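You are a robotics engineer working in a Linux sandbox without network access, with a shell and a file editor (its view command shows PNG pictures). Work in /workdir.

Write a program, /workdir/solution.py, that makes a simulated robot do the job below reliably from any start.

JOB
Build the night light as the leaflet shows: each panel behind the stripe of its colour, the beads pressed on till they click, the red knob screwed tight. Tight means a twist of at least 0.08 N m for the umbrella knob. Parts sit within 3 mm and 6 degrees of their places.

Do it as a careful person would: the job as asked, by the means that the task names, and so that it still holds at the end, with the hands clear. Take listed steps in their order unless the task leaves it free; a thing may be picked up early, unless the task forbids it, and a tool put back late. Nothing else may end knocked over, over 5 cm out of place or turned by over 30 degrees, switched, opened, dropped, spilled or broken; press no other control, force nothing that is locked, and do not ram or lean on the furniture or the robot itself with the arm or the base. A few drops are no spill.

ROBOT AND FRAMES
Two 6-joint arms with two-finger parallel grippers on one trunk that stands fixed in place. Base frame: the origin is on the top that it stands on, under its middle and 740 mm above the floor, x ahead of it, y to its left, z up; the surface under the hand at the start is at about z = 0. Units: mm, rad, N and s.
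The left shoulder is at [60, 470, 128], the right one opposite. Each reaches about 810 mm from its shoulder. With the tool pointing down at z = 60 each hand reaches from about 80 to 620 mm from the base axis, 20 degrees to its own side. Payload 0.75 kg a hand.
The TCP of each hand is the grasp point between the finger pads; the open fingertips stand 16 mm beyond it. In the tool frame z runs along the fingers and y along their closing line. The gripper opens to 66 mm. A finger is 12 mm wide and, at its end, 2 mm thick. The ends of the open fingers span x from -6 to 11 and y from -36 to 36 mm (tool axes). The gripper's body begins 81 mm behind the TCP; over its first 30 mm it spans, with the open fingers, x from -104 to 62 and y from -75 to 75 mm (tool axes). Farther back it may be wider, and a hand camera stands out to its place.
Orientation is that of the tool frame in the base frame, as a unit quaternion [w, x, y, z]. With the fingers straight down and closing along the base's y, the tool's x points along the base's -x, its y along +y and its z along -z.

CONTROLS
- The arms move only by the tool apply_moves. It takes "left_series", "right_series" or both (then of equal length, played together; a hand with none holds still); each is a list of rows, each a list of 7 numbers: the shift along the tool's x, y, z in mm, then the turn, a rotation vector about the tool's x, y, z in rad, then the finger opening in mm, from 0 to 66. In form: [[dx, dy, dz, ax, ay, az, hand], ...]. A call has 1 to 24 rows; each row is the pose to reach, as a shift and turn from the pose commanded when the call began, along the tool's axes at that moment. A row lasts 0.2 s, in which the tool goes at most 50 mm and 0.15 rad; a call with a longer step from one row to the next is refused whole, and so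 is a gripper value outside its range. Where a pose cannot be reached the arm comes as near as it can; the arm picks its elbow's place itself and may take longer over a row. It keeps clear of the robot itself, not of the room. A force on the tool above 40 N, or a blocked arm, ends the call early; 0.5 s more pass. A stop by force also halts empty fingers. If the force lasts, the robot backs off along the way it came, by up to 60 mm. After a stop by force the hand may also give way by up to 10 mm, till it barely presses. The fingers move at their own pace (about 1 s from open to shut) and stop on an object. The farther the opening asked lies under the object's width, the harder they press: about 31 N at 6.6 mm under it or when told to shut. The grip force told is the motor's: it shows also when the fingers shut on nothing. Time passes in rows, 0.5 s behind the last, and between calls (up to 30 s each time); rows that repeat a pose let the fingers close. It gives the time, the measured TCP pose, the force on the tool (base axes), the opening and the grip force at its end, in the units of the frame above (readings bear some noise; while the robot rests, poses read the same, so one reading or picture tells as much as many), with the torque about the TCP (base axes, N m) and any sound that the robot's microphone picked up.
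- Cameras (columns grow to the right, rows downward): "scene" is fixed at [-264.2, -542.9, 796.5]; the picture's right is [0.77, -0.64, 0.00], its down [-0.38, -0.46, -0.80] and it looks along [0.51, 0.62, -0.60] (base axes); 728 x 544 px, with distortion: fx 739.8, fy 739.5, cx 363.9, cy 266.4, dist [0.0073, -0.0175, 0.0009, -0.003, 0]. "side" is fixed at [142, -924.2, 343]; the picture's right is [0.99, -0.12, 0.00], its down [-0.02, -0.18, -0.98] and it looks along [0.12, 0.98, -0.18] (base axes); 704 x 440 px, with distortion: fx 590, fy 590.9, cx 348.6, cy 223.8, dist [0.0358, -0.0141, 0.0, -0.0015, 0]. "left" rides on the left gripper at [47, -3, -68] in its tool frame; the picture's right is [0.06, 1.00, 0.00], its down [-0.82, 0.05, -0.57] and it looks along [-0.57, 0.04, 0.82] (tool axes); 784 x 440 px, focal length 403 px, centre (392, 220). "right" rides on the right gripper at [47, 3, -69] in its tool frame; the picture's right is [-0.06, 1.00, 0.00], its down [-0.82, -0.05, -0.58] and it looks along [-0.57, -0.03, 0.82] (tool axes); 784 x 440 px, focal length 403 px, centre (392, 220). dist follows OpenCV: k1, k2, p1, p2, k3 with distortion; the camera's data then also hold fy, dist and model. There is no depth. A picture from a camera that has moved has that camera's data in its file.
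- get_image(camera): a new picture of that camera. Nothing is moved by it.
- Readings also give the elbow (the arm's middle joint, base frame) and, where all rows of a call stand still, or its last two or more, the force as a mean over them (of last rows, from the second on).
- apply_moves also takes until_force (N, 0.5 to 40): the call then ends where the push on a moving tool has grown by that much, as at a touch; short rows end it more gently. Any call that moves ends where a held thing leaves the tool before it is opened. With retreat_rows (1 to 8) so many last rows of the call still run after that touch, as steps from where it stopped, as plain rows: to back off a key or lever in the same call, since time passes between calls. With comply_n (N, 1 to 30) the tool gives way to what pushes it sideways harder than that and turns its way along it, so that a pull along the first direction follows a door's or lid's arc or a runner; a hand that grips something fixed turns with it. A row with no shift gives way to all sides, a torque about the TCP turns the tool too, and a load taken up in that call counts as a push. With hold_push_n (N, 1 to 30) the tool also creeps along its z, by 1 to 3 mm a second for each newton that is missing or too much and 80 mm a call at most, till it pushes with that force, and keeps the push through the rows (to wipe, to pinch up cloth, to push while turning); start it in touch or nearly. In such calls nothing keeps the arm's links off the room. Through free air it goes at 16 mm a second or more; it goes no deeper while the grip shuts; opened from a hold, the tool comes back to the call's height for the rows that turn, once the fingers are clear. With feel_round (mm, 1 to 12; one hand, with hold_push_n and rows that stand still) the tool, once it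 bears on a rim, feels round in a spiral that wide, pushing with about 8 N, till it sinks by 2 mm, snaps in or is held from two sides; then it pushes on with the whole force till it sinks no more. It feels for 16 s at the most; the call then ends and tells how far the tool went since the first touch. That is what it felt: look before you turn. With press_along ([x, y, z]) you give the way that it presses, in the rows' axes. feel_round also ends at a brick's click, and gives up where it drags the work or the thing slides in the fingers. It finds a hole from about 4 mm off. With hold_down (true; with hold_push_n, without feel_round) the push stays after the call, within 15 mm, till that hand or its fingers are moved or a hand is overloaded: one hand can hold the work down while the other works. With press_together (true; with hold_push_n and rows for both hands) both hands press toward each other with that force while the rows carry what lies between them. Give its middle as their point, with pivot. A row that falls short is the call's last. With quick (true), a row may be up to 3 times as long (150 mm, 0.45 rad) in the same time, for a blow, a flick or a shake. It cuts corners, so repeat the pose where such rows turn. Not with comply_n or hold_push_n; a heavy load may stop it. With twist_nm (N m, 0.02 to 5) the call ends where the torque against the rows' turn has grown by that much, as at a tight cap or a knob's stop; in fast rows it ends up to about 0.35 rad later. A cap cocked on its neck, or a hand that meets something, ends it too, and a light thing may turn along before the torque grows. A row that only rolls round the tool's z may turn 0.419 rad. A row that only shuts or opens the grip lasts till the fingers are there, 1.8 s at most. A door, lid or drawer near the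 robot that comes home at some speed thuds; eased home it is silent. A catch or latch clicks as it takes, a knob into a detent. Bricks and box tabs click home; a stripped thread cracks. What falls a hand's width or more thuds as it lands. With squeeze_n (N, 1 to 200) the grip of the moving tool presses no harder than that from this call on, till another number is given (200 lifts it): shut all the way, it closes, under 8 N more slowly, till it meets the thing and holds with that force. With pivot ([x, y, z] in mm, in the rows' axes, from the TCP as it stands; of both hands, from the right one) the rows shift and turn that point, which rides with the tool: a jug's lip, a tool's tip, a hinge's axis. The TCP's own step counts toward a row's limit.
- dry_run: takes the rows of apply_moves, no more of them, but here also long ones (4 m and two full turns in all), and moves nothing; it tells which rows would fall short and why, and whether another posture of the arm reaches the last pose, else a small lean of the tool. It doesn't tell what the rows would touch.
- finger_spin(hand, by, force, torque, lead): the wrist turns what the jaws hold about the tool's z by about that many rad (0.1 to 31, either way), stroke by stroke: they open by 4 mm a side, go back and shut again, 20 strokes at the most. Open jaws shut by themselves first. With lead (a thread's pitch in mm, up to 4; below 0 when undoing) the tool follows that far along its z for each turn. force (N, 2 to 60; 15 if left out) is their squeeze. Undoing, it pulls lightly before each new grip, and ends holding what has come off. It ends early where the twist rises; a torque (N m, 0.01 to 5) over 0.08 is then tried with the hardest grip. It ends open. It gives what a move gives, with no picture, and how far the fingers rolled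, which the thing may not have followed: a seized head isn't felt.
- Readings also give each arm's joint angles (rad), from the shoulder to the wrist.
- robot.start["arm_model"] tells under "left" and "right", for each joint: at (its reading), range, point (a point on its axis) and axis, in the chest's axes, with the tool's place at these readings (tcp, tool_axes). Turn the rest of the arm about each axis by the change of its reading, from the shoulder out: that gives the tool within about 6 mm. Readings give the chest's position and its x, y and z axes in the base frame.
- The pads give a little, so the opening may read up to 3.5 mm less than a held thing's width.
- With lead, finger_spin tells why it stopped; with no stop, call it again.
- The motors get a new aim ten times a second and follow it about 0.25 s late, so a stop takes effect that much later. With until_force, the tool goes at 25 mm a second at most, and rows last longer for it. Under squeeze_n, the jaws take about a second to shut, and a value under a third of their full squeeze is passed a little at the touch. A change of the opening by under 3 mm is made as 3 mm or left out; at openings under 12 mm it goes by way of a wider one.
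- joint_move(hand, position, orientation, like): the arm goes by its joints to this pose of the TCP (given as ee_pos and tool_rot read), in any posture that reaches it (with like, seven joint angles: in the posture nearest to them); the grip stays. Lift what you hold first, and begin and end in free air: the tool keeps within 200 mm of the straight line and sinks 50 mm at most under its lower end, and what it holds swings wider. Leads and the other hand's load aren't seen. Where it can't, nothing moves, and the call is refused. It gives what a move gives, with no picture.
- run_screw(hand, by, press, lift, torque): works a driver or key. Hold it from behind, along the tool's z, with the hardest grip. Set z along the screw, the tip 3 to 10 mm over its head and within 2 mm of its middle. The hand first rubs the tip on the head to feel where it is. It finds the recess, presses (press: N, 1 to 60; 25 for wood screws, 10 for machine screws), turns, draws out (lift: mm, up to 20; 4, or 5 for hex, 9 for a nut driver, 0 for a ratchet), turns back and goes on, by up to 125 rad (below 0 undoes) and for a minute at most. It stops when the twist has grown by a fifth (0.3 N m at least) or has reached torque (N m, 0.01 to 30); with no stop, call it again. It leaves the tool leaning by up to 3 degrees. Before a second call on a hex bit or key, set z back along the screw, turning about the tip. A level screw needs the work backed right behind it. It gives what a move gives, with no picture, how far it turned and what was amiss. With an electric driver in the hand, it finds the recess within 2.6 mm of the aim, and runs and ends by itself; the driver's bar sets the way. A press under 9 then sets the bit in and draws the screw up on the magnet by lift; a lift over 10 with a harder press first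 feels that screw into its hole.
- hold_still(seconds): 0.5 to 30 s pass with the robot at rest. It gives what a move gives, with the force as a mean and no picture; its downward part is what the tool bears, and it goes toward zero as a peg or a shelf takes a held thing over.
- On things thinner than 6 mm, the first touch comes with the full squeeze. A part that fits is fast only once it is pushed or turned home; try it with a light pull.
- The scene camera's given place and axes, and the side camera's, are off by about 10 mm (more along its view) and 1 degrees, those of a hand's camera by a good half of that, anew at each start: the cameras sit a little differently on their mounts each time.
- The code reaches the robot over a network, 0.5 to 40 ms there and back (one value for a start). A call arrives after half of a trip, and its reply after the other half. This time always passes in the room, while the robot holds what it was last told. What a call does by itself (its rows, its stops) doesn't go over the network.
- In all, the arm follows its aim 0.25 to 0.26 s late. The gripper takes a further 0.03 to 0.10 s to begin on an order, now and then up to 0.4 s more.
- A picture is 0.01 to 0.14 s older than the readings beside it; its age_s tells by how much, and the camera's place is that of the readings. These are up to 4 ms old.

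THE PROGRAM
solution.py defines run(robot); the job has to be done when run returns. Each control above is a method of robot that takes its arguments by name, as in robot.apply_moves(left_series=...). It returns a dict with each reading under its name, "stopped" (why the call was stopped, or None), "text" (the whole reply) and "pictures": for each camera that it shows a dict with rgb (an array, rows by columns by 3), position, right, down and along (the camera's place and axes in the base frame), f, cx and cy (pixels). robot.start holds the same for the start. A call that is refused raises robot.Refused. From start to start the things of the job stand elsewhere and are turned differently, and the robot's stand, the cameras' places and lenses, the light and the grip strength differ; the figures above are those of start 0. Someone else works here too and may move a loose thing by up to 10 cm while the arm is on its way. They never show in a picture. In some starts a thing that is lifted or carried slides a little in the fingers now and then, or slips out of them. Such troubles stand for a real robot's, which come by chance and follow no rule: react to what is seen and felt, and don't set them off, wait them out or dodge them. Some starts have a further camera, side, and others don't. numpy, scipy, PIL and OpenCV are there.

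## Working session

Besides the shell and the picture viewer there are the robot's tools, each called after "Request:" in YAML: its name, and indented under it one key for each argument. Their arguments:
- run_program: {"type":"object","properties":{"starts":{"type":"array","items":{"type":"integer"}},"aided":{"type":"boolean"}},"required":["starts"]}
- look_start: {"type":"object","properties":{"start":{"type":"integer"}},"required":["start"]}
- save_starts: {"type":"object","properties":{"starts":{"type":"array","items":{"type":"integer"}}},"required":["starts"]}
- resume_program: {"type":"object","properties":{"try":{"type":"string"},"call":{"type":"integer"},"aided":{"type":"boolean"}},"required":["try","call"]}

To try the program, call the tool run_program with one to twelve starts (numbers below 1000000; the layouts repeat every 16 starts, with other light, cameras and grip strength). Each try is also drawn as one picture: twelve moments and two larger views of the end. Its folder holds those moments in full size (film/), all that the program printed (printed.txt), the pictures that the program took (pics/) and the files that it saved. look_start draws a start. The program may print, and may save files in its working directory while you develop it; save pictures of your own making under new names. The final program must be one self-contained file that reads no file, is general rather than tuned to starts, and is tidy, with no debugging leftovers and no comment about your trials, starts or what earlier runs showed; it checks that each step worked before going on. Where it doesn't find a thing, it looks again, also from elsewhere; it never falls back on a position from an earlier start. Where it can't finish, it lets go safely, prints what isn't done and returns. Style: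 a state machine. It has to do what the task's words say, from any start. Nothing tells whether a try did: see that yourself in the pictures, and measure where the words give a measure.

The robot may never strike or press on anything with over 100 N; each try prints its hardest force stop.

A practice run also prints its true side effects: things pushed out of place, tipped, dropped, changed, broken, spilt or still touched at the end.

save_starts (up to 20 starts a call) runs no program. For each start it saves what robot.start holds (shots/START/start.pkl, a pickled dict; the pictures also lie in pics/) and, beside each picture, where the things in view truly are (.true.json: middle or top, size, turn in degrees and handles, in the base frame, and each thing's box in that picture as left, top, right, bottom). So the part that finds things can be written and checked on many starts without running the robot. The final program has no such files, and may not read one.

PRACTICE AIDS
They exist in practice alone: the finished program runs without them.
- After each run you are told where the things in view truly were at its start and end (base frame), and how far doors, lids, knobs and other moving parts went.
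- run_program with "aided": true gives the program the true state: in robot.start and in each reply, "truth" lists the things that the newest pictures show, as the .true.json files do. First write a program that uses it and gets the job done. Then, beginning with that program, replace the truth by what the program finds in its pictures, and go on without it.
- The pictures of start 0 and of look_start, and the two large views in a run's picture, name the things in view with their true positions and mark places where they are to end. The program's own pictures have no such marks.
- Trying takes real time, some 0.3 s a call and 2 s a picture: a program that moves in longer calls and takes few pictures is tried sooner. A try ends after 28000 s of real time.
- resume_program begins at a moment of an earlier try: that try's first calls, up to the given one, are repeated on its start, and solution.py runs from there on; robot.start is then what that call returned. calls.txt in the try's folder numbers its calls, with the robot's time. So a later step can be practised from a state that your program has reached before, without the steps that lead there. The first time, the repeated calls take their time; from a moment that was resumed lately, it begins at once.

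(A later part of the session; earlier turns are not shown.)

View /workdir/v/a.png

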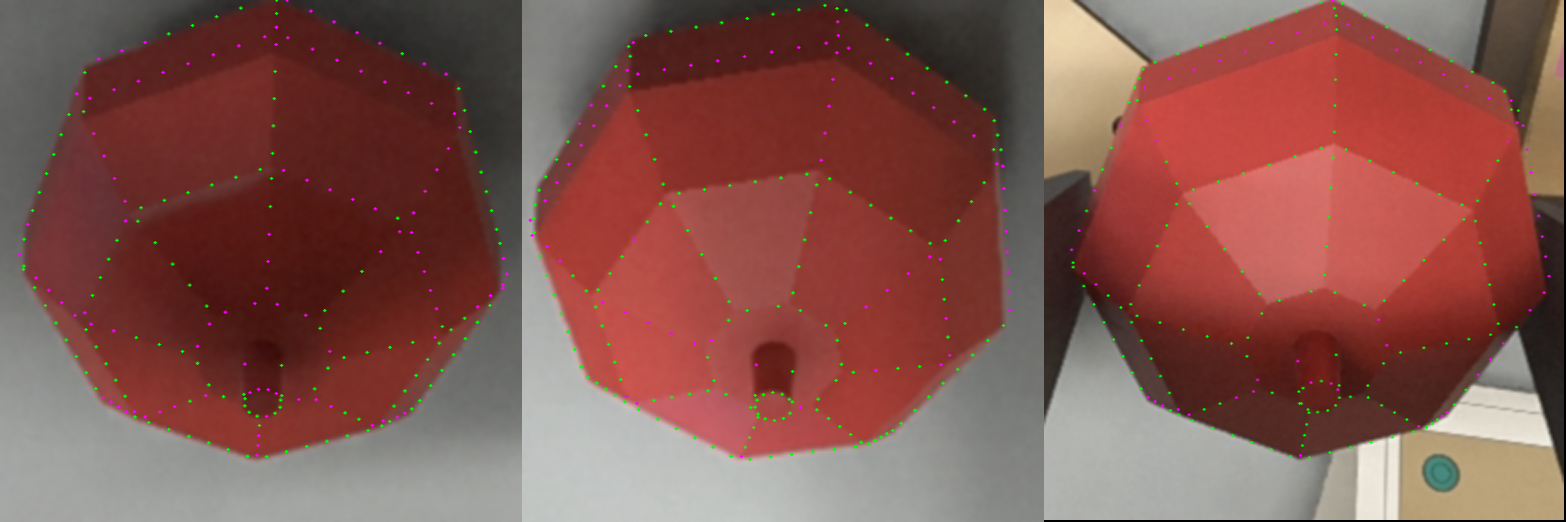

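```bash
cd /workdir && ls -R src dev | head -60 && wc -l src/*.py && cat src/10_geometry.py src/20_shapes.py src/25_parts.py
```

```text
dev:
S.py
__pycache__
an1.py
an10.py
an2.py
an3.py
an4.py
an5.py
an6.py
an6b.py
an7.py
an8.py
an9.py
build.py
cal0.pkl
cal16.pkl
cal3.pkl
cal_dev.py
eng0.py
exp1.py
exp2.py
exp2b.py
harness.py
lib0.py
mont.py
mounts.pkl
prep.pkl
sheet.py
t1.py
t10.py
t11.py
t11b.py
t2.py
t3.py
t4.py
t5.py
t6.py
t7.py
t8.py
t8b.py
t9.py
tour.py
tour2.py
tr.py

dev/__pycache__:
an4.cpython-313.pyc
eng0.cpython-313.pyc
lib0.cpython-313.pyc

src:
10_geometry.py
20_shapes.py
25_parts.py
30_vision.py
35_colour.py
40_arm.py
45_calibration.py
47_motion.py
   81 src/10_geometry.py
  103 src/20_shapes.py
   56 src/25_parts.py
  167 src/30_vision.py
   55 src/35_colour.py
   53 src/40_arm.py
   62 src/45_calibration.py
  187 src/47_motion.py
  764 total
import collections

import cv2
import numpy as np
from scipy.spatial import ConvexHull
from scipy.spatial.transform import Rotation

# ---------------------------------------------------------------- geometry

X, Y, Z = np.eye(3)
DEG = np.pi / 180
QUARTER = np.pi / 2


def rot(vector):
    return cv2.Rodrigues(np.asarray(vector, float))[0]


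def pose(place=(0, 0, 0), turn=(0, 0, 0)):
    """A 4 x 4 pose from a place and a rotation vector or matrix."""
    result = np.eye(4)
    result[:3, :3] = turn if np.ndim(turn) == 2 else rot(turn)
    result[:3, 3] = place
    return result


def upright(place, yaw=0.0):
    return pose(place, Z * yaw)


def inv(frame):
    return pose(-frame[:3, :3].T @ frame[:3, 3], frame[:3, :3].T)


def carry(frame, points):
    return np.asarray(points, float) @ frame[:3, :3].T + frame[:3, 3]


def twist(six):
    return pose(six[:3], six[3:])


def untwist(frame):
    return np.r_[frame[:3, 3], Rotation.from_matrix(frame[:3, :3]).as_rotvec()]


def shifted(frame, by):
    return pose(by) @ frame


def yaw_of(frame):
    return np.arctan2(frame[1, 0], frame[0, 0])


def lean_of(frame):
    return np.arccos(np.clip(frame[2, 2], -1, 1))


def wrap(angle, period=2 * np.pi):
    return (angle + period / 2) % period - period / 2


def norm(vector):
    return np.linalg.norm(vector, axis=-1)


def unit(vector):
    return vector / (norm(vector)[..., None] + 1e-12)


def grid(*axes):
    return np.stack(np.meshgrid(*axes, indexing='ij'), -1).reshape(-1, len(axes))


def span(reach, step):
    return np.arange(-round(reach / step), round(reach / step) + 1) * float(step)


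def hand_pose(place, yaw=0.0, tilt=(0, 0, 0)):
    """Fingers down, camera looking toward yaw, then tilted about the base's axes."""
    return pose(place, rot(tilt) @ rot(Z * yaw) @ np.diag([-1.0, 1.0, -1.0]))


# ------------------------------------------------------------------ shapes

def box(low, high):
    return grid(*zip(low, high))


def ring(radius, z, sides=32, centre=(0, 0), phase=0.0):
    angles = phase + np.arange(sides) * 2 * np.pi / sides
    return np.c_[centre[0] + radius * np.cos(angles), centre[1] + radius * np.sin(angles),
                 np.full(sides, float(z))]


def turned(*profile, sides=32, phase=0.0):
    """The corners of a turned body from (radius, height) pairs."""
    return np.vstack([ring(radius, z, sides, phase=phase) for radius, z in profile])


def rectangle(x0, y0, x1, y1, z):
    return np.array([(x0, y0, z), (x1, y0, z), (x1, y1, z), (x0, y1, z)], float)


def four_times(corners):
    return [carry(upright((0, 0, 0), k * QUARTER), corners) for k in range(4)]


class Shape:
    """A rigid thing: convex solids that hide what is behind them, and edges to look for.

    An edge sample is a row of: place, direction, the normals of its two faces, the way out
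    of the thing, the colour change on going in, and its kind.
    """

    SMOOTH, CREASE, MARK = range(3)

    def __init__(self, tone=(0, 0, 0), step=2.0):
        self.tone, self.step = tone, step
        self.hulls, self.corners = [], np.zeros((0, 3))
        self.edges = np.zeros((0, 19))

    def line(self, start, end, faces, out, tone, kind, step=None):
        start, end = np.asarray(start, float), np.asarray(end, float)
        length = norm(end - start)
        trim = min(1.0, length / 2)
        count = int((length - 2 * trim) / (step or self.step)) + 1
        stops = np.linspace(trim, length - trim, count) if count > 1 else np.array([length / 2])
        way = (end - start) / length
        rest = np.r_[way, faces[0], faces[1], out, unit(np.asarray(tone, float)), kind]
        rows = np.c_[start + stops[:, None] * way, np.tile(rest, (count, 1))]
        self.edges = np.vstack([self.edges, rows])
        return self

    def mark(self, corners, tone, step=None):
        """The outline, anticlockwise, of a patch or hole in a face that looks up."""
        for start, end in zip(corners, np.roll(corners, -1, 0)):
            self.line(start, end, (Z, Z), unit(np.cross(end - start, Z)), tone, self.MARK, step)
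        return self

    def solid(self, corners, edges=True, tone=None):
        hull = ConvexHull(corners)
        planes = hull.equations
        self.hulls.append(planes[np.unique(planes.round(5), axis=0, return_index=True)[1]])
        self.corners = np.vstack([self.corners, corners[hull.vertices]])
        for face, (tips, others) in enumerate(zip(hull.simplices, hull.neighbors)):
            for k, other in enumerate(others):
                one, two = planes[face, :3], planes[other, :3]
                if edges and other > face and one @ two < 0.99999:
                    kind = self.CREASE if one @ two < 0.6 else self.SMOOTH
                    self.line(*corners[np.delete(tips, k)], (one, two), unit(one + two),
                              self.tone if tone is None else tone, kind)
        return self

    def done(self):
        """Drop the edges along which two solids join."""
        touching = sum(depth_in(hull, self.edges[:, :3]) > -0.05 for hull in self.hulls)
        self.edges = self.edges[touching < 2]
        return self

    def hides(self, eye, points, grown=0.0):
        """Which of the points lie behind the shape as seen from eye (all in its frame)."""
        hidden = np.zeros(len(points), bool)
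        rays = points - eye
        short = 1 - 0.4 / norm(rays)
        for hull in self.hulls:
            rate = rays @ hull[:, :3].T
            rate[np.abs(rate) < 1e-9] = 1e-9
            cut = (grown - hull[:, :3] @ eye - hull[:, 3]) / rate
            enter = np.where(rate < 0, cut, 0).max(1)
            leave = np.where(rate > 0, cut, 1).min(1)
            hidden |= enter < np.minimum(leave, short)
        return hidden

    def distance(self, points):
        """How far the nearest of the points (in its frame) is outside, at least."""
        return min(-depth_in(hull, points).max() for hull in self.hulls)


def depth_in(hull, points):
    return -(points @ hull[:, :3].T + hull[:, 3]).max(1)


Body = collections.namedtuple('Body', 'shape pose')


# ------------------------------------------------------------------- parts

WOOD = np.array([220, 175, 120.0])
DARKER = (-1, -1, -1)
STRIPES = {'blue': (60, 100, 200), 'green': (80, 165, 70), 'yellow': (228, 200, 60), 'pink': (235, 150, 185)}
PLATE_TOP = 18.0
CORNER = 42.0


def make_plate():
    """The base; its frame is on the top face, with x toward the blue stripe."""
    shape = Shape()
    for k, colour in enumerate(STRIPES.values()):
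        turn = upright((0, 0, 0), k * QUARTER)
        shape.line(*carry(turn, [(60, -52, 0), (60, 52, 0)]), (Z, Z), turn[:3, 0], (1, 1, 1), Shape.MARK, 3)
        shape.mark(carry(turn, rectangle(49.2, -28.05, 57.2, 28.05, 0.7)), np.log(colour / WOOD))
        shape.mark(carry(turn, rectangle(35.6, 35.6, 48.4, 48.4, 0)), DARKER)
    return shape.mark(ring(20.05, 0, 48), DARKER)


PLATE = make_plate()

OPEN = 66.0
PAD_X, TIP_Z = 3.5, 15.0
CAMERA_PLACE = np.array([47.0, -3.0, -69.0])


def make_finger(side):
    """One finger in the tool's frame, with the jaws shut."""
    flip = np.array([1.0, side, 1.0])
    shape = Shape()
    shape.solid(flip * np.vstack([rectangle(-1.3, 0, 8.8, 1.7, 14.75), rectangle(-17.6, 4.4, 17.3, 21.5, -30)]), False)
    shape.solid(flip * np.vstack([rectangle(-17.6, 4.4, 19, 23, -28), rectangle(-26, 5, 32, 27, -36),
                                  rectangle(-31, 6, 36, 28, -47), rectangle(-27, 6, 30, 28, -81)]), False)
    for start, end, out in (((8.76, -0.07, 14.75), (-1.33, -0.07, 14.75), -Y),
                            ((8.58, 1.72, 14.75), (14.41, 14.98, -15), X + Y),
                            ((-1.33, -0.07, 14.75), (-17.57, 4.42, -30), -X - Y)):
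        eye = unit(CAMERA_PLACE)
        shape.line(flip * start, flip * end, (eye, eye), unit(flip * out), DARKER, Shape.MARK, 1.5)
    return shape


FINGERS = {side: make_finger(side) for side in (-1, 1)}


def fingers_at(hand, gap):
    return [Body(shape, hand @ pose(Y * side * gap / 2)) for side, shape in FINGERS.items()]


def finger_outline(gap):
    shape = Shape()
    for finger, frame in fingers_at(np.eye(4), gap):
        shape.edges = np.vstack([shape.edges, finger.edges + np.r_[frame[:3, 3], np.zeros(16)]])
    return shape
```

```bash
cd /workdir && cat src/30_vision.py src/35_colour.py
```

```text
# ------------------------------------------------------------------ vision

def camera_pose(picture):
    axes = np.array([picture['right'], picture['down'], picture['along']], float).T
    u, _, v = np.linalg.svd(axes)
    return pose(picture['position'], u @ v)


class View:
    """A picture, where it was taken from, and the bodies of the hand that were in front."""

    def __init__(self, picture, camera=None, hand=None, blockers=()):
        self.image = cv2.GaussianBlur(np.asarray(picture['rgb'], np.float32), (0, 0), 0.6)
        self.size = np.array(self.image.shape[1::-1])
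        self.focal = picture['f']
        self.centre = np.array([picture['cx'], picture['cy']]) - 0.5
        self.told = camera_pose(picture)
        self.camera = self.told if camera is None else camera
        self.hand, self.blockers = hand, list(blockers)
        self.usable = np.ones(self.image.shape[:2], bool)

    def pixels(self, local):
        return local[..., :2] / np.maximum(local[..., 2:], 1e-3) * self.focal + self.centre

    def project(self, points):
        return self.pixels(carry(inv(self.camera), points))

    def on_level(self, pixels, z):
        """Where the rays through these pixels meet the level z."""
        flat = (np.asarray(pixels, float) - self.centre) / self.focal
        rays = np.concatenate([flat, np.ones_like(flat[..., :1])], -1) @ self.camera[:3, :3].T
        return self.camera[:3, 3] + rays * (z - self.camera[2, 3]) / rays[..., 2:]

    def inside(self, pixels, margin=3):
        return ((pixels > margin) & (pixels < self.size - 1 - margin)).all(-1)

    def sees(self, points, others=()):
        """Which points are in the picture and not behind the hand or the other bodies."""
        pixels = self.project(points)
        seen = self.inside(pixels)
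        seen[seen] = self.usable[tuple(pixels[seen].round().astype(int).T[::-1])]
        for shape, frame in [*self.blockers, *others]:
            back = inv(frame)
            seen[seen] = ~shape.hides(carry(back, self.camera[:3, 3]), carry(back, points[seen]), 0.6)
        return seen

    def sample(self, image, pixels, how=cv2.INTER_LINEAR):
        pixels = np.asarray(pixels, np.float32)
        return cv2.remap(image, pixels[..., 0], pixels[..., 1], how, borderMode=cv2.BORDER_REPLICATE)


Edges = collections.namedtuple('Edges', 'points normals tones')
Fit = collections.namedtuple('Fit', 'pose share count information')


def visible_edges(view, shape, frame, others=()):
    """The edge samples that should show, with their normals in the picture, pointing in."""
    to_camera = inv(view.camera) @ frame
    eye = inv(to_camera)[:3, 3]
    rows = shape.edges
    sight = unit(eye - rows[:, :3])
    one, two = (sight * rows[:, 6:9]).sum(1), (sight * rows[:, 9:12]).sum(1)
    outline = (one > 0) != (two > 0)
    wanted = outline | ((np.minimum(one, two) > 0.08) & (rows[:, 18] != Shape.SMOOTH))
    wanted &= norm(np.cross(sight, rows[:, 3:6])) > 0.15
    rows, outline = rows[wanted], outline[wanted]
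    shown = view.sees(carry(frame, rows[:, :3]), others) & ~shape.hides(eye, rows[:, :3], -0.03)
    rows, outline = rows[shown], outline[shown]
    pixels = view.pixels(carry(to_camera, rows[:, :3]))
    along = unit(view.pixels(carry(to_camera, rows[:, :3] + 0.1 * rows[:, 3:6])) - pixels)
    outward = view.pixels(carry(to_camera, rows[:, :3] + 0.1 * rows[:, 12:15])) - pixels
    normals = along[:, ::-1] * [-1, 1]
    normals[(normals * outward).sum(1) > 0] *= -1
    toned = outline | (rows[:, 18] == Shape.MARK)
    return Edges(rows[:, :3], normals, rows[:, 15:18] * toned[:, None])


def contrast(outer, inner, tones):
    """How strong each edge is for its brightness; zero where the colour changes the wrong way."""
    change = np.log((np.maximum(inner, 0) + 20) / (np.maximum(outer, 0) + 20))
    return norm(change) * ((change * tones).sum(-1) > -0.025)


def match_edges(view, edges, to_camera, reach):
    """For each sample the place of the best edge within reach pixels, and whether one is."""
    pixels = view.pixels(carry(to_camera, edges.points))
    steps = span(reach + 1.5, 0.5)
    line = pixels[:, None] + steps[:, None] * edges.normals[:, None]
    along = (edges.normals[:, ::-1] * [-1, 1])[:, None]
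    colours = sum(view.sample(view.image, line + k * along, cv2.INTER_CUBIC) for k in (-1, 0, 1)) / 3
    strength = norm(colours[:, 4:] - colours[:, :-4])
    before, peak, after = strength[:, :-2], strength[:, 1:-1], strength[:, 2:]
    steps = steps[3:-3]
    clear = contrast(colours[:, 1:-5], colours[:, 5:-1], edges.tones[:, None])
    clear *= (peak >= after) & (peak > before) & (peak > 5) & (clear > 0.05)
    worth = np.sqrt(clear) * np.exp(-0.75 * (steps / reach) ** 2)
    best = np.arange(len(worth)), worth.argmax(1)
    bend = before[best] - 2 * peak[best] + after[best] - 1e-9
    offset = steps[best[1]] + 0.5 * np.clip(0.5 * (before[best] - after[best]) / bend, -1, 1)
    return pixels + offset[:, None] * edges.normals, worth[best] > 0


def misfit(view, to_camera, points, normals, targets):
    """The samples' distances from their edges, and how a twist of the thing changes them."""
    local = carry(to_camera, points)
    errors = ((targets - view.pixels(local)) * normals).sum(1)
    slope = np.c_[normals, -(normals * local[:, :2]).sum(1) / local[:, 2]] * view.focal / local[:, 2:]
    slope = slope @ to_camera[:3, :3]
    return errors, np.c_[slope, np.cross(points, slope)]


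def fit(views, shape, start, spread, others=(), reaches=(4, 2.5, 1.5, 1.5)):
    """Move a shape from start till its edges lie on those of the pictures.

    spread says how far it may be off along and about its own axes (mm, rad).
    """
    stiffness = 1 / np.maximum(spread, 1e-6) ** 2
    frame = start
    for reach in reaches:
        found, count = [], 0
        for view in views:
            edges = visible_edges(view, shape, frame, others)
            count += len(edges.points)
            if len(edges.points):
                targets, hit = match_edges(view, edges, inv(view.camera) @ frame, reach)
                found.append((view, edges.points[hit], edges.normals[hit], targets[hit]))
        if not found:
            return Fit(start, 0.0, 0, np.diag(stiffness))
        for _ in range(3):
            parts = [misfit(view, inv(view.camera) @ frame, *rest) for view, *rest in found]
            errors, slopes = (np.concatenate(column) for column in zip(*parts))
            weights = 1.5 / (1 + (errors / max(0.7, reach / 2)) ** 2) ** 2
            information = slopes.T @ (slopes * weights[:, None]) + np.diag(stiffness)
            pull = slopes.T @ (weights * errors) - stiffness * untwist(inv(start) @ frame)
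            frame = frame @ twist(np.linalg.solve(information, pull))
    return Fit(frame, (np.abs(errors) < 0.8).sum() / count, count, information)


def search(views, shape, start, twists, blur, others=()):
    """Of the poses start @ twist, the one whose edges are best borne out by the pictures."""
    turns = Rotation.from_rotvec(twists[:, 3:]).as_matrix()
    worth = np.zeros(len(twists))
    for view in views:
        edges = visible_edges(view, shape, start, others)
        some = slice(None, None, len(edges.points) // 250 + 1)
        points, normals, tones = (column[some] for column in edges)
        if not len(points):
            continue
        soft = np.log(cv2.GaussianBlur(view.image, (0, 0), blur) + 20)
        to_camera = inv(view.camera) @ start
        for first in range(0, len(twists), 2000):
            lot = slice(first, first + 2000)
            moved = points @ turns[lot].transpose(0, 2, 1) + twists[lot, None, :3]
            pixels = view.pixels(carry(to_camera, moved)).astype(np.float32)
            step = (normals * blur).astype(np.float32)
            change = view.sample(soft, pixels + step) - view.sample(soft, pixels - step)
            strength = np.sqrt(np.einsum('ijk,ijk->ij', change, change))
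            strength *= (np.einsum('ijk,jk->ij', change, tones) > -0.025) & view.inside(pixels)
            worth[lot] += (strength / (strength + 0.25)).sum(1)
    return start @ twist(twists[worth.argmax()])


def twist_grid(**reaches):
    """Twists on a grid; x, y, z shift and rx, ry, rz turn, each given as (reach, step)."""
    return grid(*[span(*reaches.get(name, (0, 1))) for name in ('x', 'y', 'z', 'rx', 'ry', 'rz')])


# Each colour's hue and hue tolerance (degrees) and its range of saturation.
HUES = {'wood': (33, 11, 0.16, 0.68), 'yellow': (53, 9, 0.5, 1), 'green': (115, 28, 0.33, 1),
        'teal': (174, 16, 0.4, 1), 'blue': (218, 20, 0.42, 1), 'pink': (332, 16, 0.2, 0.8),
        'red': (0, 10, 0.48, 1)}


def colour_masks(view):
    """Which pixels have which colour, judged against the grey of the table."""
    some = view.image[::6, ::6].reshape(-1, 3)
    plain = some[(some.max(1) > 60) & (np.ptp(some, axis=1) < 0.25 * some.max(1))]
    grey = np.median(plain, 0) if len(plain) > 50 else np.full(3, 150.0)
    hue, saturation, value = cv2.split(cv2.cvtColor((view.image / grey).astype(np.float32), cv2.COLOR_RGB2HSV))
    masks = {name: (np.abs(wrap(hue - centre, 360)) < width) & (saturation > low) & (saturation <= high) & (value > 0.2)
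             for name, (centre, width, low, high) in HUES.items()}
    masks['wood'] &= value > 0.55
    masks['white'] = (saturation < 0.16) & (value > 1.1)
    masks['dark'] = value < 0.55
    return masks


def mask_dark_fingers(view):
    """Before the camera's seat is known, the fingers are told by their colour."""
    dark = (view.image.max(2) < 55) & (np.ptp(view.image, axis=2) < 13)
    square = np.ones((9, 9), np.uint8)
    view.usable = cv2.dilate(cv2.morphologyEx(dark.astype(np.uint8), cv2.MORPH_OPEN, square), square) == 0
    view.blockers = []
    return view


def spot_plate(view):
    """A rough pose of the base from the colours of its stripes, and how well they agree."""
    masks = colour_masks(view)
    spots = {name: carry(upright((0, 0, 0), k * QUARTER), grid([53], span(24, 8), [0])) for k, name in enumerate(STRIPES)}
    spots['wood'] = np.vstack(four_times(grid([32], [-20, 0, 20], [0])))
    wood = np.argwhere(masks['wood'][::3, ::3])[:, ::-1] * 3
    places = np.unique((view.on_level(wood, PLATE_TOP) / 5).round(), axis=0) * 5
    places = places[norm(places - view.camera[:3, 3]) < 600]
    if not len(places):
        return np.eye(4), 0.0
    yaws = np.arange(48) * np.pi / 24
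    worth = np.zeros((len(yaws), len(places)))
    for name, points in spots.items():
        mask = cv2.GaussianBlur(cv2.dilate(masks[name].astype(np.float32), np.ones((7, 7))), (0, 0), 2)
        for row, yaw in zip(worth, yaws):
            row += view.sample(mask, view.project(places[:, None] + points @ rot(Z * yaw).T)).mean(1) / len(spots)
    turn, place = np.unravel_index(worth.argmax(), worth.shape)
    return upright((*places[place, :2], PLATE_TOP), yaws[turn]), worth.max()


def sight_plate(view, guess, reach):
    """Fit the base in one picture whose camera pose is only roughly known."""
    start = search([view], PLATE, guess, twist_grid(x=(reach, 1.5), y=(reach, 1.5)), 3)
    return fit([view], PLATE, start, np.r_[30, 30, 30, 0.1, 0.1, 0.1], reaches=(12, 8, 5, 3, 2, 1.5))
```

```bash
cd /workdir && cat src/40_arm.py src/45_calibration.py src/47_motion.py
```

```text
# --------------------------------------------------------------------- arm

JOINTS = [0, 1, 3, 4, 5, 6]


class Chain:
    """The six turning joints of an arm, as the robot describes them."""

    def __init__(self, model, chest):
        self.zero = np.array(model['at'])[JOINTS]
        self.limits = np.array(model['range'])[JOINTS].T
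        self.points = carry(chest, np.array(model['point'])[JOINTS])
        self.axes = unit(np.array(model['axis'])[JOINTS]) @ chest[:3, :3].T
        u, _, v = np.linalg.svd(np.array(model['tool_axes']).T)
        self.tool = chest @ pose(model['tcp'], u @ v)

    def links(self, angles):
        """The tool's pose and each joint's point and axis."""
        frame, points, axes = np.eye(4), [], []
        for point, axis, angle in zip(self.points, self.axes, angles - self.zero):
            points.append(carry(frame, point))
            axes.append(frame[:3, :3] @ axis)
            turn = rot(axis * angle)
            frame = frame @ pose(point - turn @ point, turn)
        return frame @ self.tool, np.array(points), np.array(axes)

    def forward(self, angles):
        return self.links(angles)[0]

    def solve(self, goal, angles):
        """The joint angles for goal, starting from angles; None if there are none nearby."""
        for _ in range(30):
            frame, points, axes = self.links(angles)
            turn = untwist(goal @ inv(frame))[3:]
            error = np.r_[goal[:3, 3] - frame[:3, 3], turn * 200]
            if norm(error) < 0.003:
                return angles
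            slopes = np.c_[np.cross(axes, frame[:3, 3] - points), axes * 200].T
            step = np.linalg.solve(slopes.T @ slopes + np.eye(6), slopes.T @ error)
            angles = angles + step * min(1, 0.4 / np.abs(step).max())
        return None

    def weight(self, angles):
        """Roughly the torque of the arm's own weight at each joint (N m)."""
        frame, points, axes = self.links(angles)
        ends = [points[1], points[2], points[4], frame[:3, 3]]
        torque = np.zeros(6)
        for k, count in enumerate((2, 4, 6)):
            levers = ((ends[k] + ends[k + 1]) / 2 - points[:count]) / 1000
            torque[:count] += (axes[:count] * np.cross(levers, -8.6 * Z)).sum(1)
        return torque


def cross_matrix(vector):
    return np.cross(np.eye(3), vector)


class Calibration:
    """What the motors' readings miss: joint offsets, the camera's seat, the table's slope."""

    SPREAD = np.r_[[0.03] * 6, [7.0] * 3, [0.015] * 3, 4.0, 0.012, 0.012, 30.0, 30.0, 0.2]

    def __init__(self, chain, mount):
        self.chain, self.told_mount = chain, mount
        self.fingers = np.eye(4)
        self.take(np.zeros(15))

    def take(self, values):
        self.offsets = values[:6].copy()
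        self.mount = self.told_mount @ twist(values[6:12])
        self.world = pose(Z * values[12], (values[13], values[14], 0))

    def hand(self, angles):
        return self.world @ self.chain.forward(angles + self.offsets) @ self.fingers

    def camera(self, angles):
        return self.world @ self.chain.forward(angles + self.offsets) @ self.mount

    def angles(self, hand, near):
        angles = self.chain.solve(inv(self.world) @ hand @ inv(self.fingers), near + self.offsets)
        return None if angles is None else angles - self.offsets

    def solve(self, sightings, plate):
        """Fit everything to sightings of the plate: (joint angles, its Fit in the camera).

        Returns the plate's pose and each sighting's misfit in standard deviations.
        """
        scales = []
        for _, seen in sightings:
            turn = seen.pose[:3, :3]
            to_camera = np.block([[turn, cross_matrix(seen.pose[:3, 3]) @ turn], [0 * turn, turn]])
            doubt = to_camera @ np.linalg.inv(seen.information) @ to_camera.T
            doubt += np.diag([0.15] * 3 + [0.0004] * 3) ** 2
            scales.append(np.linalg.cholesky(np.linalg.inv(doubt)).T)

        def plate_at(values):
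            return upright((*(plate[:2, 3] + values[15:17]), PLATE_TOP), yaw_of(plate) + values[17])

        def errors(scaled):
            values = scaled * self.SPREAD
            self.take(values)
            back = inv(plate_at(values))
            rows = [scale @ untwist(seen.pose @ back @ self.camera(angles))
                    for (angles, seen), scale in zip(sightings, scales)]
            return np.r_[np.concatenate(rows), scaled]

        scaled = np.zeros(len(self.SPREAD))
        for _ in range(4):
            now = errors(scaled)
            slopes = np.array([(errors(scaled + step) - now) / 0.01 for step in np.eye(len(scaled)) * 0.01])
            scaled -= np.linalg.lstsq(slopes.T, now, rcond=None)[0]
        misfits = errors(scaled)[:-len(scaled)].reshape(-1, 6)
        return plate_at(scaled * self.SPREAD), np.sqrt((misfits ** 2).mean(1))


class Friction:
    """How far each soft joint trails its command, learned from the moves made so far."""

    def __init__(self):
        usual = [[0, 0, 3, 0], [-2.6, -2, 1.7, 1.75], [-9.2, 0, 7.6, 0.3],
                 [0, -1.2, 3.6, 0.15], [1, -0.7, 4, 0.1], [1, 0, 3.6, 0]]
        self.values = np.array(usual) / 1000
        self.doubt = np.tile(np.diag([1.5, 0.4, 1, 0.2]) ** 2 / 1e6, (6, 1, 1))

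    @staticmethod
    def terms(torque, ways):
        return np.c_[np.ones(6), torque, ways, ways * np.abs(torque)]

    def lag(self, torque, ways):
        return (self.terms(torque, ways) * self.values).sum(1)

    def learn(self, torque, ways, lag, moved):
        for joint, terms in enumerate(self.terms(torque, ways)):
            surprise = lag[joint] - terms @ self.values[joint]
            if moved[joint] and abs(surprise) < 0.02:
                pull = self.doubt[joint] @ terms
                gain = pull / (terms @ pull + 0.002 ** 2)
                self.values[joint] += gain * surprise
                self.doubt[joint] += np.diag([0.15, 0, 0.1, 0]) ** 2 / 1e6 - np.outer(gain, pull)


class Trouble(Exception):
    """A step did not go as it should."""


class Arm:
    """One arm, moved and read in true coordinates."""

    WALL_GAP = 113.0

    def __init__(self, robot, side):
        start = robot.start
        self.robot, self.side = robot, side
        chest = pose(start['chest position'], np.array(start['chest axes']).T)
        self.chain = Chain(start['arm_model'][side], chest)
        self.shoulder = self.chain.points[1]
        self.friction = Friction()
        self.reply = start
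        self.mounts = [inv(self.told_pose()) @ camera_pose(start['pictures'][side])]
        self.calibration = Calibration(self.chain, self.mounts[0])
        self.opening = OPEN
        self.command = None
        self.take(start)
        self.goal = self.hand

    # What the arm tells.

    def reading(self, name):
        return np.array(self.reply[f'{self.side}_{name}'], float)

    def told_pose(self):
        return pose(self.reading('ee_pos'), Rotation.from_quat(np.roll(self.reading('tool_rot'), -1)).as_matrix())

    def take(self, reply):
        self.reply = reply
        rough = self.reading('joint angles')[JOINTS]
        exact = self.chain.solve(self.told_pose(), rough)
        self.angles = rough if exact is None else exact
        self.gap = float(self.reading('finger_gap'))
        self.force = self.reading('contact_force')
        if 'commanded pose is now the measured' in reply['text']:
            self.command = self.told_pose()
            self.goal = self.hand

    @property
    def hand(self):
        return self.calibration.hand(self.angles)

    def angles_at(self, view):
        angles = self.chain.solve(view.told @ inv(self.calibration.told_mount), self.angles)
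        return self.angles if angles is None else angles

    def look(self):
        view = View(self.robot.get_image(camera=self.side)['pictures'][self.side])
        self.mounts.append(inv(self.told_pose()) @ view.told)
        self.angles = self.angles_at(view)
        return self.place_view(view, self.angles)

    def place_view(self, view, angles):
        view.hand = self.calibration.hand(angles)
        view.camera = self.calibration.camera(angles)
        view.blockers = fingers_at(view.hand, self.gap)
        return view

    # Where the arm can go.

    def polar(self, hand):
        """A hand's pose as seen from the shoulder: radius, bearing, height, tilt and spin."""
        dx, dy = hand[:2, 3] - self.shoulder[:2]
        bearing = np.arctan2(dy, dx)
        turn = rot(-Z * bearing) @ hand[:3, :3] @ hand_pose(0)[:3, :3]
        tilt = unit(np.cross(Z, turn[:, 2])) * lean_of(turn)
        return np.r_[np.hypot(dx, dy), bearing, hand[2, 3], tilt[:2], yaw_of(rot(-tilt) @ turn)]

    def from_polar(self, values):
        radius, bearing, z, roll, pitch, spin = values
        return upright((*self.shoulder[:2], 0), bearing) @ hand_pose((radius, 0, z), spin, (roll, pitch, 0))

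    def posture(self, hand):
        """The joint angles for a pose, or None if it is out of reach or the arm would hit the wall."""
        _, bearing, *_, spin = self.polar(hand)
        angles = self.calibration.angles(hand, np.array([-bearing, 0.2, 1.8, 0, 1.1, spin]))
        if angles is None:
            return None
        low, high = self.chain.limits
        swing = angles[0] * np.sign(self.shoulder[1])
        heel = (300 * np.sin(-angles[1]) + 20) * np.sin(swing) + 35 * np.cos(swing)
        free = (low + 0.04 < angles).all() and (angles < high - 0.04).all() and angles[2] > 0.5
        return angles if free and heel < self.WALL_GAP else None

    def way_to(self, start, goal, stride):
        """Poses from start to goal, a row apart, slower toward the end."""
        first, last = self.polar(start), self.polar(goal)
        change = np.abs(last - first)
        length = norm(np.r_[change[0], change[1] * max(first[0], last[0]), change[2]])
        turn = norm(np.r_[change[3:5], change[1] + change[5]])
        count = int(np.ceil(max(length / stride, turn / 0.11, 1)))
        stops = np.arange(1, count + 1) / count
        if length / count > 12 or turn / count > 0.05:
            stops = np.r_[stops[:-1], 1 - 0.3 / count, 1]
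        return [self.from_polar(first + stop * (last - first)) for stop in stops]

    # Moving.

    def jump(self, goal):
        """Go by the joints; afterwards the commanded pose is known exactly."""
        angles = self.posture(goal)
        if angles is None:
            raise Trouble('a pose is out of reach')
        ways = np.sign(angles - self.angles)
        command = self.chain.forward(angles + self.friction.lag(self.chain.weight(angles), ways))
        quaternion = np.roll(Rotation.from_matrix(command[:3, :3]).as_quat(), 1)
        self.command, self.goal = command, goal
        self.take(self.robot.joint_move(hand=self.side, position=command[:3, 3].tolist(),
                                        orientation=quaternion.tolist(), like=np.insert(angles, 2, 0).tolist()))

    def play(self, commands, **options):
        """Send commanded poses as rows; returns why the call was stopped, if it was."""
        for first in range(0, len(commands), 24):
            lot = commands[first:first + 24]
            rows = [[*untwist(inv(self.command) @ command).tolist(), float(self.opening)] for command in lot]
            reply = self.robot.apply_moves(**{f'{self.side}_series': rows}, **options)
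            self.command = lot[-1]
            self.take(reply)
            if reply['stopped']:
                return reply['stopped']
        return None

    def move(self, *goals, stride=36.0, opening=None, extra=0.0, **options):
        """Go through the goals, with the joints' sag and friction made up for."""
        self.opening = self.opening if opening is None else opening
        commands, angles, start = [], self.angles, self.goal
        for goal in goals:
            path = self.way_to(start, goal, stride)
            for hand in path:
                ahead = self.calibration.angles(hand, angles)
                if ahead is None:
                    raise Trouble('a move leads out of reach')
                ways = np.clip((ahead - angles) * len(path) / 0.0008, -1, 1)
                lag = self.friction.lag(self.chain.weight(ahead), ways)
                commands += self.rows_to(commands[-1] if commands else self.command,
                                         self.chain.forward(ahead + lag + extra))
                angles = ahead
            start = goal
        before, self.goal = self.angles, goals[-1]
        stopped = self.play(commands, **options)
        if not stopped and not options:
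            moved = (self.angles - before) * ways > 0.004
            self.friction.learn(self.chain.weight(angles), ways, angles + lag + extra - self.angles, moved)
        return stopped

    @staticmethod
    def rows_to(start, end):
        step = untwist(inv(start) @ end)
        count = int(max(norm(step[:3]) / 49, norm(step[3:]) / 0.147)) + 1
        return [start @ twist(step * (k + 1) / count) for k in range(count)]

    def grip(self, opening, **options):
        self.opening = opening
        self.play([self.command], **options)
```

```bash
cd /workdir && cat dev/build.py dev/harness.py dev/cal_dev.py dev/S.py
```

```text
import glob,sys,os
def source(): return ''.join(open(f).read() for f in sorted(glob.glob('/workdir/src/*.py')))
if __name__=='__main__':
    s=source()
    for f in sys.argv[1:]: s+='\n\n'+open(f).read()
    open('/workdir/solution.py','w').write(s)
    compile(s,'solution.py','exec'); print(len(s.splitlines()),'lines')


# ======================= development harness =======================
import pickle as _pk, os as _os, time as _tm, zlib as _zl
np.set_printoptions(precision=2, suppress=True, linewidth=200)
class Rec:
    def __init__(s, robot):
        s._r = robot; s.start = robot.start; s.Refused = robot.Refused; s.n = 0
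        s.f = open('rec.pkl', 'wb'); s._put(('start', {}, robot.start))
    def _put(s, item):
        _pk.dump(item, s.f); s.f.flush()
    def __getattr__(s, name):
        fn = getattr(s._r, name)
        def call(**kw):
            s.n += 1
            try: r = fn(**kw)
            except s.Refused as e:
                s._put((name, kw, ('refused', str(e)))); raise
            s._put((name, kw, r))
            if 'leant' in r['text'] or 'out of reach' in r['text']: print('!!', s.n, [l for l in r['text'].splitlines() if 'leant' in l or 'out of reach' in l])
            return r
        return call
def prose(r): return ' | '.join(l for l in r['text'].splitlines() if not l.startswith(('left_', 'right_', 'chest', 'time_s')))
def shave(v):
    return dict(rgb=v.image.round().clip(0,255).astype('u1'), camera=v.camera, hand=v.hand)
TOUR=[(-150,-25,20,230),(-150,25,0,270),(-120,25,-20,330),(-30,-25,-20,330),(30,-25,20,270),(60,-25,-20,330),(30,25,-20,270),(-30,25,-20,330),(-30,25,20,230)]
def aim(target,yaw,tilt,dist,ang=21):
    H=hand_pose((0,0,0),yaw,rot(Z*yaw)@np.r_[tilt,0]); d=np.array([-np.sin(ang*DEG),0,np.cos(ang*DEG)])
    return shifted(H,np.array(target)-carry(H,CAMERA_PLACE+d*dist))
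def calibrate(robot,LOG):
    arm=Arm(robot,'left'); right=Arm(robot,'right')
    if right.hand[1,3]>-300: right.jump(hand_pose((380,-440,240)))
    arm.jump(hand_pose((290,330,250),-80*DEG))
    v=mask_dark_fingers(arm.look()); guess,w=spot_plate(v); f=sight_plate(v,guess,9); print('spot',guess[:3,3],w,f.share,f.count,f.pose[:3,3])
    plate=upright((*f.pose[:2,3],18),yaw_of(f.pose)); views=[v]; seen=[(arm.angles,f._replace(pose=inv(v.camera)@f.pose))]; Q=[arm.angles]
    for y,a,b,d in TOUR:
        H=aim(plate[:3,3],y*DEG,np.array([a,b])*DEG,d)
        if arm.posture(H) is None: print('skip',y,a,b,d); continue
        plate,_=arm.calibration.solve(seen,plate); arm.goal=arm.hand
        arm.move(H); v=mask_dark_fingers(arm.look()); f=sight_plate(v,plate,24); views.append(v); Q.append(arm.angles)
        if f.share>.7 and f.count>200: seen.append((arm.angles,f._replace(pose=inv(v.camera)@f.pose)))
        else: print('bad',y,a,b,d,f.share,f.count)
    m0=arm.mounts[0]; mount=m0@twist(np.mean([untwist(inv(m0)@m) for m in arm.mounts],0))
    seen=[(arm.chain.solve(arm.chain.forward(q)@m0@inv(mount),q),f) for q,f in seen]; Q=[arm.chain.solve(arm.chain.forward(q)@m0@inv(mount),q) for q in Q]
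    cal=arm.calibration=Calibration(arm.chain,mount); plate,mis=cal.solve(seen,plate)
    print('misfit',mis,'plate',plate[:3,3],yaw_of(plate)/DEG)
    fv=[]
    for v in views[1::2]:
        v.camera=cal.mount; v.usable[:]=True; fv.append(v)
    f=fit(fv,finger_outline(arm.gap),np.eye(4),np.r_[0,0,0,0,0,.05],reaches=(12,8,4,2,1.5)); f2=fit(fv,finger_outline(arm.gap),f.pose,np.r_[1,1,1,0,0,.05],reaches=(3,2,1.5))
    print('fingers',untwist(f.pose)[5]/DEG,f.share,'free',untwist(f2.pose)*[1,1,1,57,57,57],f2.share)
    cal.fingers=f2.pose; print('off',cal.offsets/DEG,untwist(inv(mount)@cal.mount)*[1,1,1,57,57,57])
    for v,q in zip(views,Q): LOG.append(('tour',shave(arm.place_view(v,q))))
    arm.goal=arm.hand
    return arm,right,plate
import sys; sys.path.insert(0,'/workdir/dev')
import build as _b
open('/tmp/_sol.py','w').write(_b.source())
exec(compile(_b.source(),'/tmp/_sol.py','exec'))
import pickle,glob,json,time
np.set_printoptions(precision=2,suppress=True,linewidth=200)
def qpose(r,side='left'):
    q=r[side+'_tool_rot']; return pose(r[side+'_ee_pos'],Rotation.from_quat([q[1],q[2],q[3],q[0]]).as_matrix())
def overlay(view,bodies,scale=2,crop=None,gamma=.8,others=()):
    im=(255*(np.clip(view.image,0,255)/255.)**gamma).astype('u1')
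    x0=y0=0
    if crop is not None:
        x0,y0,x1,y1=[int(v) for v in crop]; p=600; im=cv2.copyMakeBorder(im,p,p,p,p,cv2.BORDER_CONSTANT)[max(y0+p,0):y1+p,max(x0+p,0):x1+p]
    im=cv2.resize(im,None,fx=scale,fy=scale,interpolation=cv2.INTER_CUBIC)
    for sh,fr in bodies:
        e=visible_edges(view,sh,fr,others)
        if not len(e.points): continue
        tc=inv(view.camera)@fr; px=view.pixels(carry(tc,e.points)); t,hit=match_edges(view,e,tc,1.5); good=hit&(norm(t-px)<.8)
        for u,g in zip(px,good):
            c=((u-[x0,y0]+.5)*scale-.5); cv2.circle(im,(int(c[0]*16),int(c[1]*16)),16 if scale>2 else 12,(0,255,0) if g else (255,0,255),-1,cv2.LINE_AA,4)
    return im
def around(view,p,half=60):
    u=view.project(np.asarray(p,float)); return (int(u[0])-half,int(u[1])-half,int(u[0])+half,int(u[1])+half)
def sheet(ims,cols,out='/workdir/v/a.png'):
    h=max(i.shape[0] for i in ims); w=max(i.shape[1] for i in ims)
    ims=[cv2.copyMakeBorder(i,0,h-i.shape[0],0,w-i.shape[1],cv2.BORDER_CONSTANT) for i in ims]
    while len(ims)%cols: ims.append(ims[0]*0)
    cv2.imwrite(out,np.vstack([np.hstack(ims[i:i+cols]) for i in range(0,len(ims),cols)])[...,::-1])
def unshave(d,gap=66):
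    v=View(dict(rgb=d['rgb'],f=403.4,cx=392,cy=220,position=[0,0,0],right=X,down=Y,along=Z),d['camera'],d['hand'],fingers_at(d['hand'],d.get('gap',gap)))
    v.image=d['rgb'].astype('f4'); return v
PAL=dict(dark=(40,40,40),wood=(200,150,90),yellow=(255,255,0),green=(0,200,0),teal=(0,255,255),blue=(0,0,255),pink=(255,100,220),red=(255,0,0),white=(255,255,255))
def maskpic(v):
    m=colour_masks(v); im=np.full(v.image.shape,120,'u1')
    for k in PAL: im[m[k]>.5]=PAL[k]
    return im
def load_rec(d):
    f=open(f'/workdir/runs/{d}/rec.pkl','rb'); R=[]
    while True:
        try: R.append(pickle.load(f))
        except EOFError: return R
def prose(r): return ' | '.join(l for l in r['text'].splitlines() if not l.startswith(('left_', 'right_', 'chest', 'time_s','left joints','right joints')))
class ReplayEnd(BaseException): pass
class Replay:
    class Refused(Exception): pass
    def __init__(s,d,stop=None): s.R=load_rec(d); s.start=s.R[0][2]; s.n=0; s.stop=stop
    def __getattr__(s,name):
        def call(**kw):
            s.n+=1
            if s.n>=len(s.R) or (s.stop and s.n>s.stop): raise ReplayEnd('end')
            n,k,r=s.R[s.n]
            if n!=name: raise ReplayEnd(f'diverged at {s.n}: {n} vs {name}')
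            if isinstance(r,tuple): raise s.Refused(r[1])
            return r
        return call
from scipy.spatial import cKDTree
def parfit(make,p,groups,free=None,iters=4):
    """groups: list of [views,pose,spread,others]; fits shape params and poses"""
    p=dict(p); free=free or list(p)
    for it in range(iters):
        sh=make(**p); alts=[make(**{**p,k:p[k]+.05}) for k in free]; n=len(free); H=np.eye(n)*1.; g=np.zeros(n); tot=[]
        for G in groups:
            f=fit(G[0],sh,G[1],G[2],G[3],reaches=(4,2.5,2) if it<2 else (2,1.5)); G[1]=f.pose; A=[];r=[]
            for v in G[0]:
                e=visible_edges(v,sh,f.pose,G[3])
                if not len(e.points): continue
                tc=inv(v.camera)@f.pose; tg,hit=match_edges(v,e,tc,4 if it<2 else 2); P,N,tg=e.points[hit],e.normals[hit],tg[hit]
                if not len(P): continue
                err,Jp=misfit(v,tc,P,N,tg); D=sh.edges[cKDTree(sh.edges[:,:3]).query(P)[1],3:6]; cols=[]
                for a in alts:
                    key=lambda P,D:np.c_[P,3*np.abs(D)]
                    d=a.edges[cKDTree(key(a.edges[:,:3],a.edges[:,3:6])).query(key(P,D))[1],:3]-P; d-=D*(d*D).sum(1)[:,None]; d[norm(d)>.2]=0
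                    cols.append((Jp[:,:3]*d).sum(1)/.05)
                A.append(np.c_[np.array(cols).T,Jp]); r.append(err)
            A=np.vstack(A); r=np.concatenate(r); w=1/(1+(r/(1.5 if it<2 else .7))**2)**2; M=A.T@(A*w[:,None]); b=A.T@(w*r); Pi=np.linalg.inv(M[n:,n:]+np.diag(1/np.maximum(G[2],1e-6)**2))
            H+=M[:n,:n]-M[:n,n:]@Pi@M[n:,:n]; g+=b[:n]-M[:n,n:]@Pi@b[n:]; tot.append(round(f.share,2))
        x=np.linalg.solve(H,g)
        for k,d in zip(free,x): p[k]+=d
    sd=np.sqrt(np.diag(np.linalg.inv(H))); print({k:f'{p[k]:.2f}+-{s:.2f}' for k,s in zip(free,sd)},tot); return p
```

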